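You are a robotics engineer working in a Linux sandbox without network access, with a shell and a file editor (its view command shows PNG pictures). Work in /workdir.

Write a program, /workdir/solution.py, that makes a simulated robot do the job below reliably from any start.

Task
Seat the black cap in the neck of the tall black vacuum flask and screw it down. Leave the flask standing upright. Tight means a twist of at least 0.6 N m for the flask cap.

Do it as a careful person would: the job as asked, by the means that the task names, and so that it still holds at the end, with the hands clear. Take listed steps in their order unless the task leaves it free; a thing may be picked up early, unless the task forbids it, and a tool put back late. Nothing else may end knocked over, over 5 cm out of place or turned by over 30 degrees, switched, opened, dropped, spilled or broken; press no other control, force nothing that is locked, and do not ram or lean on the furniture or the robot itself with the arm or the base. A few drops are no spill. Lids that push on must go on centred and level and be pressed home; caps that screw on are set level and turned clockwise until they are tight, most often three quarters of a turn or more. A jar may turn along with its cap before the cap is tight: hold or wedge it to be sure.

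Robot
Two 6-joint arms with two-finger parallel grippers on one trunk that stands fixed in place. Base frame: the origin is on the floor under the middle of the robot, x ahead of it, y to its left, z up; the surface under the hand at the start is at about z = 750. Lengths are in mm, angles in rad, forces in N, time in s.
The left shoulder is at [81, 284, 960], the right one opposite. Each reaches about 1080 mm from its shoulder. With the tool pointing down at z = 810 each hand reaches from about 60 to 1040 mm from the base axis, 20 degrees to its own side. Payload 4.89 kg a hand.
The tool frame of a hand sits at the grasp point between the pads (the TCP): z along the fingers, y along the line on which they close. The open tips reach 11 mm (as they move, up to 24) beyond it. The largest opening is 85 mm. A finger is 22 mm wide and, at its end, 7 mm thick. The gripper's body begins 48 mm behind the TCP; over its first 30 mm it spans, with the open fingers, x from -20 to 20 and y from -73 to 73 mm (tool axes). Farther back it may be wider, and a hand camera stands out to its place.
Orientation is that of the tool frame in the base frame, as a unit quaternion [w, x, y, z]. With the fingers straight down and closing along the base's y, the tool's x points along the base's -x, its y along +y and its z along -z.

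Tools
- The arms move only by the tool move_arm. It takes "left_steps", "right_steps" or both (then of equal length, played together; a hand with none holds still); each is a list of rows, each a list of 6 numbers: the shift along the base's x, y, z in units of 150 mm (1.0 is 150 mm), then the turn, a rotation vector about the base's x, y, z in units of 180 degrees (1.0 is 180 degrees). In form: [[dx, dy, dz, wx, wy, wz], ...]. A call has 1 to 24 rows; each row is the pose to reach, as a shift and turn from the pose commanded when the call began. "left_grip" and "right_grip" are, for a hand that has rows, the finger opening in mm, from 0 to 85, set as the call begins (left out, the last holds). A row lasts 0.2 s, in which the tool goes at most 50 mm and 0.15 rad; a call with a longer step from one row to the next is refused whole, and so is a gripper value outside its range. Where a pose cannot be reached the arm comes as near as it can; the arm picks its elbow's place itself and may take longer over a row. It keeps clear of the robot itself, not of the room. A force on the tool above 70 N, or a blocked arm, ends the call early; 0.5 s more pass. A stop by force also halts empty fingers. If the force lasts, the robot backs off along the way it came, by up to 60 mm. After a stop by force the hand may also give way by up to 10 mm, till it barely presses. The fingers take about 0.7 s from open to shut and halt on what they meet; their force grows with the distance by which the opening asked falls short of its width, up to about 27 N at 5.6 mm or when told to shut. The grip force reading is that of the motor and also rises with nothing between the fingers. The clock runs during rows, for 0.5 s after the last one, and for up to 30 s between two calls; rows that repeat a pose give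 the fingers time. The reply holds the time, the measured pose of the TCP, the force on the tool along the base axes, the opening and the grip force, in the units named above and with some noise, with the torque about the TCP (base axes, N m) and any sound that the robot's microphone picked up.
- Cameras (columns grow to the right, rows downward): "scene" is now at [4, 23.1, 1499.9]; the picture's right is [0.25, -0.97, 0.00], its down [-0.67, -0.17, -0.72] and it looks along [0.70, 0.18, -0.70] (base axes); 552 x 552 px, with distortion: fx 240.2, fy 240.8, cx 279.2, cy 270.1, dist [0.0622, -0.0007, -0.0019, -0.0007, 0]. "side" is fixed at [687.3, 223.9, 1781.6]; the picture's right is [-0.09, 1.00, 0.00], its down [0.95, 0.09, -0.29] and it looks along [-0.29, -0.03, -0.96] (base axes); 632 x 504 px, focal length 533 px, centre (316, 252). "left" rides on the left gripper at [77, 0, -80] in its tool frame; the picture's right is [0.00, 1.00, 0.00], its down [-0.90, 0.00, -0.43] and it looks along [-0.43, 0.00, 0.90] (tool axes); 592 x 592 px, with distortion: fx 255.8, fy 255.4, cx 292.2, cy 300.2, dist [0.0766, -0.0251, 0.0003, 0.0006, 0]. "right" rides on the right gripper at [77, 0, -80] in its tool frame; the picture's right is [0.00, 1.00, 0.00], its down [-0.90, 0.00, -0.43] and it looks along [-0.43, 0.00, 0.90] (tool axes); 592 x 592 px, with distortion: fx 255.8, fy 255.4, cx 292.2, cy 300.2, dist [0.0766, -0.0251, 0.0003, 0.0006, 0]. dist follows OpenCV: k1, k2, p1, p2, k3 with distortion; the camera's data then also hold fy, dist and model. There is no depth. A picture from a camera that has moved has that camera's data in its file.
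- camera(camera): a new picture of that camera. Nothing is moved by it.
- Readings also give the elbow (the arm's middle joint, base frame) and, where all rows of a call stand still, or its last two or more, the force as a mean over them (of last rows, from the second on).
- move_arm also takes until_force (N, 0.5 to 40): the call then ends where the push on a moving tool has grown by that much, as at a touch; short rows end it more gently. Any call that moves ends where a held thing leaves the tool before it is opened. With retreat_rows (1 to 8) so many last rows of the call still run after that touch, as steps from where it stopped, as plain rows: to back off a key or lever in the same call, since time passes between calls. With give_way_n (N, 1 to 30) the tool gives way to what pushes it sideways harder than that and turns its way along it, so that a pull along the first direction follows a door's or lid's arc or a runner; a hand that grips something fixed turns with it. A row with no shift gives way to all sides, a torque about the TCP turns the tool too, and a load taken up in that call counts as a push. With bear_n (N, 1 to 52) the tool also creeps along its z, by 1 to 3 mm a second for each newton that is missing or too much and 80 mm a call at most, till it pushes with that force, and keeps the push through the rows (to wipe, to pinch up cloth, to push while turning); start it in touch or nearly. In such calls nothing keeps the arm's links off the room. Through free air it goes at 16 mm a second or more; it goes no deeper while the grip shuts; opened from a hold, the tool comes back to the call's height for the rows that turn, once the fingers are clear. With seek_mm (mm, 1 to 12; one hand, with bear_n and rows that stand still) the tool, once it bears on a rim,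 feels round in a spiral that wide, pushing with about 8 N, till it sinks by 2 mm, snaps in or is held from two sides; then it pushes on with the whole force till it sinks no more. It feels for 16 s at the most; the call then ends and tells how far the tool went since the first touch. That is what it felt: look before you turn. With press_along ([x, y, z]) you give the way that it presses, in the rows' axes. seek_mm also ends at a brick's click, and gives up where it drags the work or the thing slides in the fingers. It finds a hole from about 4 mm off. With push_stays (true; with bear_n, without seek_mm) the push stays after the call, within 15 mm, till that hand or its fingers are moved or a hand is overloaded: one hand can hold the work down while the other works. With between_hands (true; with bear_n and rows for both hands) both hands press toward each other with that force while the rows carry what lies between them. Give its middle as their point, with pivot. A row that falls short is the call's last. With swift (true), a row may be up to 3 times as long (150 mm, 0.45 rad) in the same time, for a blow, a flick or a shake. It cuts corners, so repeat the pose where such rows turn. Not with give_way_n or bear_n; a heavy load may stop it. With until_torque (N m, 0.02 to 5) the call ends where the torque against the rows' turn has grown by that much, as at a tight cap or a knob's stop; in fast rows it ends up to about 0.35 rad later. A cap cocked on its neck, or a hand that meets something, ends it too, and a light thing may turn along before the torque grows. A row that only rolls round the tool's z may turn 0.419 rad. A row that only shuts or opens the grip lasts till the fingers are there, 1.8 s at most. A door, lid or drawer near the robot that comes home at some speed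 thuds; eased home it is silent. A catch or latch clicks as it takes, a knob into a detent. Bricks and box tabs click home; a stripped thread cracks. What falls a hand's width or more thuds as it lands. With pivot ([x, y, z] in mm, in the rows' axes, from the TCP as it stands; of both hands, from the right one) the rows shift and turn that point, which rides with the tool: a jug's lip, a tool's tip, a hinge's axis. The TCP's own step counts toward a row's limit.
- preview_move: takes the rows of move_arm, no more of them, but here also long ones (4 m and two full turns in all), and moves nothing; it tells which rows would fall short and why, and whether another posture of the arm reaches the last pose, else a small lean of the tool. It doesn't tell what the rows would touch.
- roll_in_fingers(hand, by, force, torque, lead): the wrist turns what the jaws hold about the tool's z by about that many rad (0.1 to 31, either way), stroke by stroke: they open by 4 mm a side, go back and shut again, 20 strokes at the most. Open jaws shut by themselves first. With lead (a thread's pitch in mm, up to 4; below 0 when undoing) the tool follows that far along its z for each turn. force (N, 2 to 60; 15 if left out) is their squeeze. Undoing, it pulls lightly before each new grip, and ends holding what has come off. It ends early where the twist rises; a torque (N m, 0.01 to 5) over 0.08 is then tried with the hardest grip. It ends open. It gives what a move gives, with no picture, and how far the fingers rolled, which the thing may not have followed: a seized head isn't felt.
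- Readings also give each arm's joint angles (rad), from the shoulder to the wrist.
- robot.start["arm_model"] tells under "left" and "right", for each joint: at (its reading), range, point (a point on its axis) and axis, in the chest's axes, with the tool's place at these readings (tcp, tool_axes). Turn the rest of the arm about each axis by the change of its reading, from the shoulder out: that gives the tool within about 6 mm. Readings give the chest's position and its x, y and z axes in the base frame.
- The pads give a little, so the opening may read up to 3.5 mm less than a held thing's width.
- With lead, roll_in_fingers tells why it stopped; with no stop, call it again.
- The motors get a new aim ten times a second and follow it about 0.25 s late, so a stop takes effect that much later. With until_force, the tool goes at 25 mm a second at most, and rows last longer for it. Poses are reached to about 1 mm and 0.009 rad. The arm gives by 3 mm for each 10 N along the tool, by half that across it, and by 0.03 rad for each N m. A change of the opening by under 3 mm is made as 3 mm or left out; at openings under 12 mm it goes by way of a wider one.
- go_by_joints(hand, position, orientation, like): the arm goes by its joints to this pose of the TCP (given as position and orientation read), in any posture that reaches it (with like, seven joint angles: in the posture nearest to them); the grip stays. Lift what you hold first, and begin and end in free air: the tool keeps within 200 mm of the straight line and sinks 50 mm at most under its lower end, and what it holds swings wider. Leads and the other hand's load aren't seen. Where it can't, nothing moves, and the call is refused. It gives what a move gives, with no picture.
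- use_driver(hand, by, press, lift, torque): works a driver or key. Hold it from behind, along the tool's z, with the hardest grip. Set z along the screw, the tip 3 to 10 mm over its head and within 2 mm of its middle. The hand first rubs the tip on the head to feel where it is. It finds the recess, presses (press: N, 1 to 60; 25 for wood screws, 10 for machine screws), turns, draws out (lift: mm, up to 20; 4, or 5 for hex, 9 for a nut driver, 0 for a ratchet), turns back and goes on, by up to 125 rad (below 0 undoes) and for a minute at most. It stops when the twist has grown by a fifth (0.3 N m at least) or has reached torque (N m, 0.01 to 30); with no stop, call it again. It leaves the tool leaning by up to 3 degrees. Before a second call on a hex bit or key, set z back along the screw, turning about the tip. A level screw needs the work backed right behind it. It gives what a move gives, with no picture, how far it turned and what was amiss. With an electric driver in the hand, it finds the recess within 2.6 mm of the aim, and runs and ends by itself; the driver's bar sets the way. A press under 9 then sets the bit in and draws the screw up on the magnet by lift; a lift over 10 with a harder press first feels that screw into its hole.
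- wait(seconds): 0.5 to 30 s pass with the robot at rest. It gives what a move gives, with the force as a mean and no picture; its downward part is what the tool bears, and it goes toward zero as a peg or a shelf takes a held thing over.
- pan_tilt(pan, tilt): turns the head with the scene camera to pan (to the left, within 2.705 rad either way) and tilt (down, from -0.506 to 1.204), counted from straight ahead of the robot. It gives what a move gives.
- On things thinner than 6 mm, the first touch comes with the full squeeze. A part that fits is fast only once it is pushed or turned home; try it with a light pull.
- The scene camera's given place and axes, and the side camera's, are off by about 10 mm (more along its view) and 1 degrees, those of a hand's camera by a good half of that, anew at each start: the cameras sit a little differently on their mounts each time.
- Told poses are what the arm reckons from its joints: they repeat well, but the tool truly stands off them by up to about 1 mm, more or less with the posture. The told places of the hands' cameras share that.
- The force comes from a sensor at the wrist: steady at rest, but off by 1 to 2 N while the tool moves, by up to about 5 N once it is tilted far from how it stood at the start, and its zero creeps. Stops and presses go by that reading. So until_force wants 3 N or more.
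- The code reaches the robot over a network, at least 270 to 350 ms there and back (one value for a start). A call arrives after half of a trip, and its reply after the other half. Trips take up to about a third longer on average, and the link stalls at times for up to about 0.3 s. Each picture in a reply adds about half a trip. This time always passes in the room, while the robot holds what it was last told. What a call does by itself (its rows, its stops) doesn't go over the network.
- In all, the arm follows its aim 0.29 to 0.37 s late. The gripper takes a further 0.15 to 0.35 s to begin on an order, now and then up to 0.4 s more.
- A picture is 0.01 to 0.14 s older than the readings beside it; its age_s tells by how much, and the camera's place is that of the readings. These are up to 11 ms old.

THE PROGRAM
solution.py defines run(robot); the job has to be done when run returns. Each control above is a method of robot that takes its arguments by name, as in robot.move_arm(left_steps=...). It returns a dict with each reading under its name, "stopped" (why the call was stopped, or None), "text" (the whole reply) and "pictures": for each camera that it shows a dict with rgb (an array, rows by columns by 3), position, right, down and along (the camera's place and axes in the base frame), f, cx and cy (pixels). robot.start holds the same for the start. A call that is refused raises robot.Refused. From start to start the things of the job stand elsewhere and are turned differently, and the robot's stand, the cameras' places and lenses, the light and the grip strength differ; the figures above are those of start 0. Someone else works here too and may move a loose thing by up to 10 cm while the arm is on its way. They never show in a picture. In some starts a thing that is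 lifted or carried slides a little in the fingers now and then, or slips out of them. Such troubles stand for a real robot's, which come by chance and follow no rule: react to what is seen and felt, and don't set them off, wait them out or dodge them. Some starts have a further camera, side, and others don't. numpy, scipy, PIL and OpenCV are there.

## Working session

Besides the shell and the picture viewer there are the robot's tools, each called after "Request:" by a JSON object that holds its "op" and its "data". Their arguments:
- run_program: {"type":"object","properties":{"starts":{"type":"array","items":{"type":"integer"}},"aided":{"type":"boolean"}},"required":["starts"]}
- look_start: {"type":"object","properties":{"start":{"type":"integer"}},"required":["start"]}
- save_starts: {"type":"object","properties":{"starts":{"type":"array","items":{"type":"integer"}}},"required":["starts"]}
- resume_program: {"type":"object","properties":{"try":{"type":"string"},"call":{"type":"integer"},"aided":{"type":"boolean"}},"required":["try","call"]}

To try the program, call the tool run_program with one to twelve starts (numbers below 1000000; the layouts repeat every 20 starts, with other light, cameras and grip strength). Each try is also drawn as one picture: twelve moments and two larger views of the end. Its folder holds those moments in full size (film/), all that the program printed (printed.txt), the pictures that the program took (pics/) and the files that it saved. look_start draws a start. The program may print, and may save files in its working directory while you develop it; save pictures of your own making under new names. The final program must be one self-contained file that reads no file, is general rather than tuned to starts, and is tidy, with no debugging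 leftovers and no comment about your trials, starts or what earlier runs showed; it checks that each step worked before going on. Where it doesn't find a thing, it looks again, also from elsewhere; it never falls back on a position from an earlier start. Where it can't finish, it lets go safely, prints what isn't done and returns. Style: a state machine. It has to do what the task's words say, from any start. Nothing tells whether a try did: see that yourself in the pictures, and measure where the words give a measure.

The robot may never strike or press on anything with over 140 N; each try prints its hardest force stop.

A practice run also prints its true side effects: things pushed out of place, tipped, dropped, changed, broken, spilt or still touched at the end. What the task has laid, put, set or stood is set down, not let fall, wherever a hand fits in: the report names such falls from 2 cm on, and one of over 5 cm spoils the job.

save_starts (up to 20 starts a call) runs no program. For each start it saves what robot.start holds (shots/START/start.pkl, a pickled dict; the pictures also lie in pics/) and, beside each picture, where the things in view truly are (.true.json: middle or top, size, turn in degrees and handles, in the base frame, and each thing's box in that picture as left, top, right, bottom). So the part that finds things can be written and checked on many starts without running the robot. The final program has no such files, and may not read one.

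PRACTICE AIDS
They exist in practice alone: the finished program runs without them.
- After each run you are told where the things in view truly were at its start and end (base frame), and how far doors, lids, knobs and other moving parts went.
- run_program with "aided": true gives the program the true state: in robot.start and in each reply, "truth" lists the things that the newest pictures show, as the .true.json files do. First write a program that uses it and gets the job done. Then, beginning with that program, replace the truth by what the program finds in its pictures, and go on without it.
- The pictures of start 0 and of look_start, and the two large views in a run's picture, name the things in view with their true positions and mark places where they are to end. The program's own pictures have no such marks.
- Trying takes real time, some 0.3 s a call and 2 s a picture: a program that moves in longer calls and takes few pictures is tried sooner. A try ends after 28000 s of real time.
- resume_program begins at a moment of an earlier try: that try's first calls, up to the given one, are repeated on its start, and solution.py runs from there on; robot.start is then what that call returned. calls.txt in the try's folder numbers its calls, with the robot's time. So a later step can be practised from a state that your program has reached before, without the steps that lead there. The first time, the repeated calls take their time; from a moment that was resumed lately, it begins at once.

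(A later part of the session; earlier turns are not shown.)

```bash
cd /workdir; cut -c1-250 runs/011_start21/printed.txt
```

```text
layout 1 [439.  17.] [439.  17.]
roles left 0.0
   6.3 pic view0 fl ([439.0, 17.0, 897.0], -32.0, 0) cap None | left p [ 497.2  -21.3 1214.9] w 85.3 gf 0.0 F [ 0.1  0.9 -0.4] T [-0.12  0.01  0.02]
   8.8 pic view1 fl ([439.0, 17.0, 897.0], -32.0, 0) cap None | left p [ 452.3  -72.9 1165.3] w 85.3 gf 0.0 F [0.6 1.1 0.1] T [-0.14  0.08  0.  ]
  11.6 pic view2 fl ([439.0, 17.0, 897.0], -32.0, 0) cap ([550.0, 170.0, 773.0], 90.0, 0) | left p [ 527.4   42.8 1165.3] w 85.3 gf 0.0 F [-0.2  0.6  0.4] T [-0.08 -0.05  0.  ] rel [ 51.59 117.9  392.46]
  15.5 pic view3 fl ([439.0, 17.0, 897.0], -32.0, 0) cap ([550.0, 170.0, 773.0], 90.0, 0) | left p [ 479.2   46.1 1119.6] w 85.3 gf 0.0 F [0.4 0.2 0.5] T [-0.03  0.04  0.01] rel [-130.08   57.66  346.77]
  21.4 pic view4 fl ([439.0, 17.0, 897.0], -32.0, 0) cap ([550.0, 170.0, 773.0], 90.0, 0) | left p [ 429.2  -31.7 1119.9] w 85.3 gf 0.0 F [1.  0.5 0.4] T [-0.06  0.13  0.01] rel [221.44  78.29 347.06]
  25.4 pic view5 fl ([439.0, 17.0, 897.0], -32.0, 0) cap ([550.0, 170.0, 773.0], 90.0, 0) | left p [ 539.9  -48.2 1135.4] w 85.3 gf 0.0 F [-0.2  0.2 -0.5] T [-0.03 -0.04  0.01] rel [106.37 190.02 362.8 ]
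  28.1 pic view6 fl ([439.0, 17.0, 897.0], -32.0, 0) cap ([550.0, 170.0, 773.0], 90.0, 0) | left p [ 430.4   23.  1124.3] w 85.3 gf 0.2 F [0.5 0.3 0.5] T [-0.03  0.07  0.02] rel [-19.04 189.04 351.03]
  30.4 pic view7 fl ([439.0, 17.0, 897.0], -32.0, 0) cap ([550.0, 170.0, 773.0], 90.0, 0) | left p [ 481.2  -10.1 1120.4] w 85.3 gf 0.0 F [ 0.3  0.2 -0.2] T [-0.05  0.05  0.  ] rel [ 38.78 187.44 348.17]
  33.6 pic caphigh fl ([439.0, 17.0, 897.0], -32.0, 0) cap ([550.0, 170.0, 773.0], 90.0, 0) | left p [ 550.3  170.1 1121. ] w 85.3 gf 0.0 F [ 0.6 -0.1  0.4] T [0.01 0.06 0.02] rel [  0.27  -0.17 348.  ]
  36.8 pic cap150 fl ([439.0, 17.0, 897.0], -32.0, 0) cap ([550.0, 170.0, 773.0], 90.0, 0) | left p [549.5 170.3 926. ] w 85.3 gf 0.1 F [0.6 0.6 0.5] T [-0.09  0.05  0.03] rel [ -0.55  -0.18 153.  ]
  39.5 pic cap60 fl ([439.0, 17.0, 897.0], -32.0, 0) cap ([550.0, 170.0, 773.0], 90.0, 0) | left p [549.9 169.3 836.3] w 85.3 gf 0.0 F [1.2 1.1 0.7] T [-0.15  0.17  0.03] rel [ 0.06  0.7  63.3 ]
  45.4 down fl ([439.0, 17.0, 897.0], -32.0, 0) cap ([550.0, 170.0, 773.0], 90.0, 0) | left p [549.7 169.9 775.9] w 85.3 gf 0.1 F [0.6 0.3 0.2] T [-0.03  0.08  0.02] rel [-0.27  0.16  2.9 ]
  47.9 gripped fl ([439.0, 17.0, 897.0], -32.0, 0) cap ([550.0, 170.0, 773.0], 90.0, 0) | left p [549.6 169.9 776.1] w 61.1 gf 43.2 F [0.7 0.4 0.7] T [-0.03  0.1   0.02] rel [-0.37  0.19  3.1 ]
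  47.9 pic held0 fl ([439.0, 17.0, 897.0], -32.0, 0) cap ([550.0, 170.0, 773.0], 90.0, 0) | left p [549.6 169.9 776.1] w 61.1 gf 43.2 F [0.7 0.4 0.7] T [-0.03  0.1   0.02] rel [-0.37  0.19  3.1 ]
  50.0 pic held60 fl ([439.0, 17.0, 897.0], -32.0, 0) cap ([550.0, 170.0, 833.0], 90.0, 0) | left p [549.8 169.9 835.9] w 61.1 gf 42.6 F [ 0.8  1.1 -1.2] T [-0.15  0.11 -0.02] rel [-0.17  0.14  2.9 ]
  52.4 pic held200 fl ([439.0, 17.0, 897.0], -32.0, 0) cap ([551.0, 170.0, 973.0], 90.0, 0) | left p [550.  170.  976.6] w 61.1 gf 43.2 F [ 0.4  0.9 -1.3] T [-0.12  0.03 -0.01] rel [-0.97  0.22  3.6 ]
  54.9 pic held345 fl ([439.0, 17.0, 897.0], -32.0, 0) cap ([551.0, 170.0, 1117.0], 90.0, 0) | left p [ 549.9  170.  1120.4] w 61.1 gf 43.3 F [ 0.5  0.2 -0.6] T [-0.03  0.05  0.  ] rel [-1.07  0.24  3.4 ]
stance [  15.69   87.28   87.28 -152.72]
  59.7 pic aim fl ([439.0, 17.0, 897.0], -32.0, 0) cap ([442.0, 68.0, 1117.0], -170.0, 0) | left p [ 442.    67.4 1120.1] w 61.1 gf 43.4 F [ 0.7  0.8 -0.9] T [-0.09  0.09  0.  ] rel [-0.6   0.03  3.1 ]
     STOP move_arm stopped in row 14 (left hand): the force on the tool changed by as much as was asked; the commanded pose now lies on the row's line, as far along as t
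  71.7 peck 0 depth 17.5 fl ([439.0, 17.0, 897.0], -32.0, 0) cap ([439.0, 17.0, 1050.0], -170.0, 0) | left p [ 439.    15.8 1053.6] w 61.1 gf 43.6 F [-0.1 -0.5 -0.1] T [-0.03 -0.03  0.05] rel [-1.2   0.06  3.6 ]
  73.0 pic seated fl ([439.0, 17.0, 897.0], -32.0, 0) cap ([439.0, 17.0, 1050.0], -170.0, 0) | left p [ 438.9   15.8 1053.6] w 61.1 gf 43.0 F [0.  0.2 2.1] T [-0.05  0.02  0.06] rel [-1.2  -0.04  3.6 ]
  86.9 pic standby fl ([439.0, 17.0, 897.0], -32.0, 0) cap ([439.0, 17.0, 1050.0], -170.0, 0) | right p [ 323.2  -15.7 1016.2] w 85.3 gf 0.1 F [ 0.  -1.9 -2.9] T [ 0.09 -0.4   0.26] rel [-33.8   -0.7  120.33]
None
  93.4 in fl ([439.0, 17.0, 897.0], -32.0, 0) cap ([439.0, 17.0, 1050.0], -170.0, 0) | right p [ 438.5   16.  1015.7] w 85.3 gf 0.0 F [-0.3 -1.8 -3.1] T [ 0.1  -0.43  0.21] rel [-34.3    0.83   0.75]
  93.4    fl ([439.0, 17.0, 897.0], -32.0, 0) cap ([439.0, 17.0, 1050.0], -170.0, 0) | left p [ 438.9   15.8 1053.5] w 61.1 gf 43.1 F [-0.1  0.4  2.7] T [-0.07  0.    0.02] rel [-1.2  -0.04  3.5 ]
  96.2 borne fl ([439.0, 17.0, 897.0], -32.0, 0) cap ([439.0, 17.0, 1050.0], -170.0, 0) | right p [438.2  16.  997.6] w 86.1 gf 2.2 F [ 1.6 -0.9 23.1] T [ 0.19 -0.55  0.3 ] rel [-52.37   1.17   1.77]
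  96.2    fl ([439.0, 17.0, 897.0], -32.0, 0) cap ([439.0, 17.0, 1050.0], -170.0, 0) | left p [ 438.7   15.8 1053.5] w 61.1 gf 43.0 F [0.3 0.5 2.5] T [-0.1  -0.03  0.  ] rel [-1.21 -0.24  3.5 ]
  98.0 closed fl ([439.0, 17.0, 897.0], -32.0, 0) cap ([439.0, 17.0, 1050.0], -170.0, 0) | right p [438.1  16.  997.4] w 86.1 gf 43.6 F [ 1.7 -0.7 23.6] T [ 0.29 -0.47 -0.2 ] rel [-52.58   1.16   1.72]
 100.0 stays fl ([439.0, 17.0, 897.0], -32.0, 0) cap ([439.0, 17.0, 1050.0], -170.0, 0) | right p [438.1  16.  997.4] w 85.5 gf 43.4 F [ 2.1 -0.1 27.1] T [ 0.32 -0.53 -0.26] rel [-52.57   1.31   1.75]
 100.0    fl ([439.0, 17.0, 897.0], -32.0, 0) cap ([439.0, 17.0, 1050.0], -170.0, 0) | left p [ 438.5   15.8 1053.5] w 61.1 gf 43.5 F [0.6 0.  2.2] T [-0.09  0.   -0.02] rel [-1.22 -0.44  3.5 ]
 113.2 stroke 0 total 239 fl ([439.0, 17.0, 897.0], -33.0, 0) cap ([439.0, 17.0, 1047.0], -50.0, 0) | left p [ 439.    16.8 1050.9] w 61.1 gf 43.9 F [-2.6 -0.4  2.5] T [-0.06  0.08  0.02] rel [ 0.1  -0.18  3.9 ]
 113.2    fl ([439.0, 17.0, 897.0], -33.0, 0) cap ([439.0, 17.0, 1047.0], -50.0, 0) | right p [438.6  16.2 997.2] w 85.5 gf 42.5 F [ 3.2 -0.5 23.7] T [ 0.16 -0.42  0.75] rel [-49.78   1.36   1.2 ]
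 115.2 open fl ([439.0, 17.0, 897.0], -33.0, 0) cap ([439.0, 17.0, 1047.0], -50.0, 0) | left p [ 439.5   17.  1051. ] w 75.9 gf 0.1 F [ 0.9  0.8 -0.2] T [-0.11  0.11  0.02] rel [-0.44 -0.24  4.  ]
 124.0 back fl ([439.0, 17.0, 897.0], -33.0, 0) cap ([439.0, 17.0, 1047.0], -50.0, 0) | left p [ 439.7   15.9 1049.8] w 75.9 gf 0.0 F [ 0.   0.2 -0.4] T [-0.04 -0.01 -0.01] rel [-1.06  0.77  2.8 ]
 129.2 regrip fl ([439.0, 17.0, 897.0], -33.0, 0) cap ([439.0, 17.0, 1047.0], -50.0, 0) | left p [ 438.4   15.7 1050.5] w 61.6 gf 43.4 F [-1.9  1.2  4.6] T [-0.08  0.04  0.  ] rel [-1.33 -0.52  3.5 ]
     STOP move_arm stopped in row 19 (left hand): the torque grew by the amount asked; the commanded pose is now the measured one
 135.6 stroke 1 total 339 fl ([439.0, 17.0, 897.0], -33.0, 0) cap ([439.0, 17.0, 1046.0], -148.0, 0) | left p [ 438.5   16.4 1049.4] w 61.6 gf 43.4 F [-2.5 -0.9  0.2] T [-0.05 -0.05 -0.17] rel [-0.37  0.7   3.4 ]
 135.6    fl ([439.0, 17.0, 897.0], -33.0, 0) cap ([439.0, 17.0, 1046.0], -148.0, 0) | right p [439.   16.1 997. ] w 85.5 gf 42.1 F [ 2.2 -0.7 23.3] T [ 0.44 -0.49  0.21] rel [-48.97   1.52   1.04]
 138.4   step fl ([439.0, 17.0, 897.0], -34.0, 0) cap ([439.0, 17.0, 1046.0], -150.0, 0) | left p [ 438.6   16.5 1049.4] w 61.6 gf 43.6 F [-2.8  0.1 -0.2] T [-0.02  0.    0.13] rel [-0.27  0.59  3.4 ]
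 141.4   step fl ([439.0, 17.0, 897.0], -34.0, 0) cap ([439.0, 17.0, 1046.0], -152.0, 0) | left p [ 438.6   16.6 1049.4] w 61.6 gf 43.8 F [-3.2 -0.4  0. ] T [-0.09 -0.06  0.37] rel [-0.28  0.51  3.4 ]
 144.3   step fl ([439.0, 17.0, 897.0], -35.0, 0) cap ([439.0, 17.0, 1046.0], -154.0, 0) | left p [ 438.6   16.6 1049.4] w 61.6 gf 43.4 F [-2.7 -0.8 -0.2] T [-0.15 -0.08  0.51] rel [-0.27  0.51  3.4 ]
 147.2   step fl ([439.0, 17.0, 897.0], -35.0, 0) cap ([439.0, 17.0, 1046.0], -157.0, 0) | left p [ 438.5   16.6 1049.3] w 61.6 gf 43.3 F [-2.3 -0.3 -0.6] T [-0.07  0.07  0.48] rel [-0.33  0.55  3.3 ]
 150.1   step fl ([439.0, 17.0, 897.0], -36.0, 0) cap ([439.0, 17.0, 1046.0], -159.0, 0) | left p [ 438.5   16.5 1049.3] w 61.6 gf 43.8 F [-3.  -0.5  0.9] T [-0.11  0.04  0.48] rel [-0.28  0.66  3.3 ]
 153.0   step fl ([439.0, 17.0, 897.0], -36.0, 0) cap ([439.0, 17.0, 1046.0], -161.0, 0) | left p [ 438.5   16.4 1049.3] w 61.6 gf 43.0 F [-2.8  0.   0.4] T [-0.09  0.09  0.44] rel [-0.21  0.76  3.3 ]
 155.9   step fl ([439.0, 16.0, 897.0], -36.0, 0) cap ([439.0, 16.0, 1046.0], -163.0, 0) | left p [ 438.5   16.3 1049.3] w 61.6 gf 43.2 F [-2.7 -1.6  0.3] T [-0.13 -0.05  0.82] rel [-0.59 -0.04  3.3 ]
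 158.8   step fl ([439.0, 16.0, 897.0], -36.0, 0) cap ([439.0, 16.0, 1046.0], -165.0, 0) | left p [ 438.4   16.1 1049.3] w 61.6 gf 43.4 F [-2.2 -1.1  0. ] T [-0.1   0.08  0.74] rel [-0.58  0.2   3.3 ]
 161.7   step fl ([439.0, 16.0, 897.0], -36.0, 0) cap ([439.0, 16.0, 1046.0], -167.0, 0) | left p [ 438.4   16.1 1049.2] w 61.6 gf 43.2 F [-2.7 -1.9  0.1] T [-0.09 -0.07  1.03] rel [-0.57  0.23  3.2 ]
 161.7 tight fl ([439.0, 16.0, 897.0], -36.0, 0) cap ([439.0, 16.0, 1046.0], -167.0, 0) | right p [439.6  16.  996.9] w 85.3 gf 40.4 F [ 3.3  2.6 24.2] T [ 0.67 -0.51 -1.29] rel [-49.09   1.02   0.3 ]
 163.6 h open fl ([439.0, 16.0, 897.0], -37.0, 0) cap ([439.0, 16.0, 1046.0], -168.0, 0) | right p [439.6  15.9 994.5] w 85.5 gf 1.0 F [ 3.7 -0.9 18.2] T [ 0.1  -0.71 -0.24] rel [-51.5    0.51   0.29]
 165.8 h up fl ([439.0, 17.0, 897.0], -38.0, 0) cap ([440.0, 17.0, 1046.0], -169.0, 0) | right p [ 437.3   16.4 1007.3] w 85.3 gf 0.1 F [-0.4 -1.6 -3.3] T [ 0.16 -0.46  0.2 ] rel [-38.74  -0.26   2.19]
 165.8    fl ([439.0, 17.0, 897.0], -38.0, 0) cap ([440.0, 17.0, 1046.0], -169.0, 0) | left p [ 438.9   16.4 1049.5] w 61.6 gf 43.7 F [-0.5  0.9  0.8] T [-0.02  0.1   0.04] rel [-0.63  1.09  3.5 ]
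 168.2 h out fl ([439.0, 17.0, 897.0], -38.0, 0) cap ([440.0, 17.0, 1046.0], -169.0, 0) | right p [ 324.2  -16.4 1014.2] w 85.3 gf 0.0 F [ 0.  -1.4 -2.8] T [ 0.11 -0.42  0.19] rel [-32.4    0.18 120.36]
 168.2    fl ([439.0, 17.0, 897.0], -38.0, 0) cap ([440.0, 17.0, 1046.0], -169.0, 0) | left p [ 439.    16.4 1049.5] w 61.6 gf 43.1 F [-0.2  1.4  0.8] T [0.02 0.14 0.03] rel [-0.55  1.04  3.5 ]
 169.8 t open fl ([439.0, 17.0, 897.0], -38.0, 0) cap ([439.0, 17.0, 1046.0], -169.0, 0) | left p [ 439.    16.4 1049.5] w 85.3 gf 0.1 F [0.2 0.9 0.2] T [-0.11  0.03  0.03] rel [0.3  0.51 3.5 ]
 171.7 pic done fl ([439.0, 17.0, 897.0], -38.0, 0) cap ([439.0, 17.0, 1046.0], -169.0, 0) | left p [ 438.8   16.5 1138.9] w 85.3 gf 0.1 F [ 0.2  0.4 -0.4] T [-0.05  0.03 -0.01] rel [-0.44  0.68 92.9 ]
 171.7 pic doneside fl ([439.0, 17.0, 897.0], -38.0, 0) cap ([439.0, 17.0, 1046.0], -169.0, 0) | right p [ 324.3  -16.3 1014.2] w 85.3 gf 0.0 F [ 0.2 -1.4 -2.9] T [ 0.11 -0.43  0.2 ] rel [-32.4    0.38 119.27]
```

View /workdir/runs/011_start21/film.png

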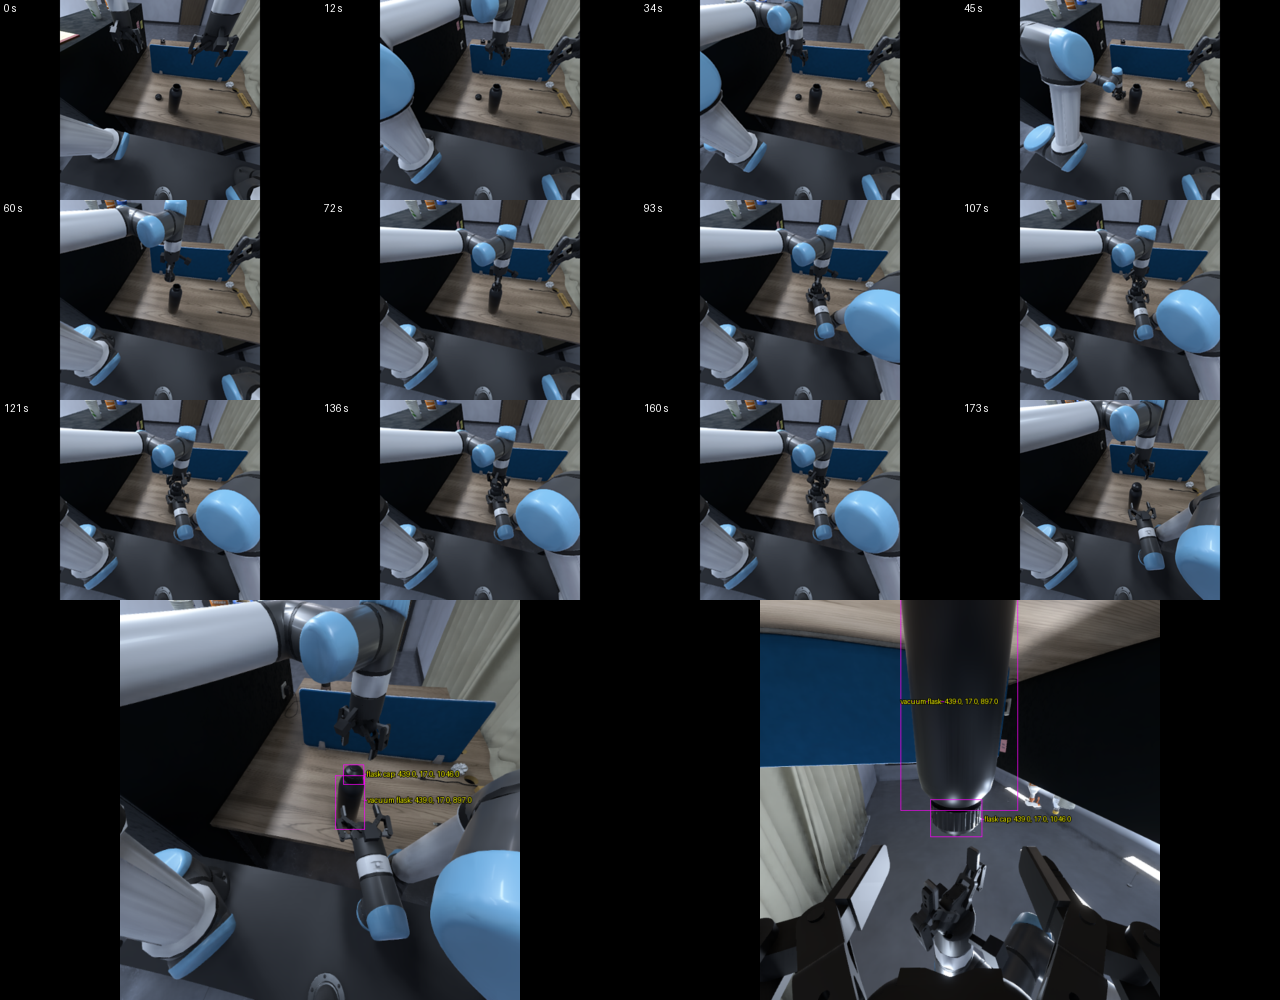

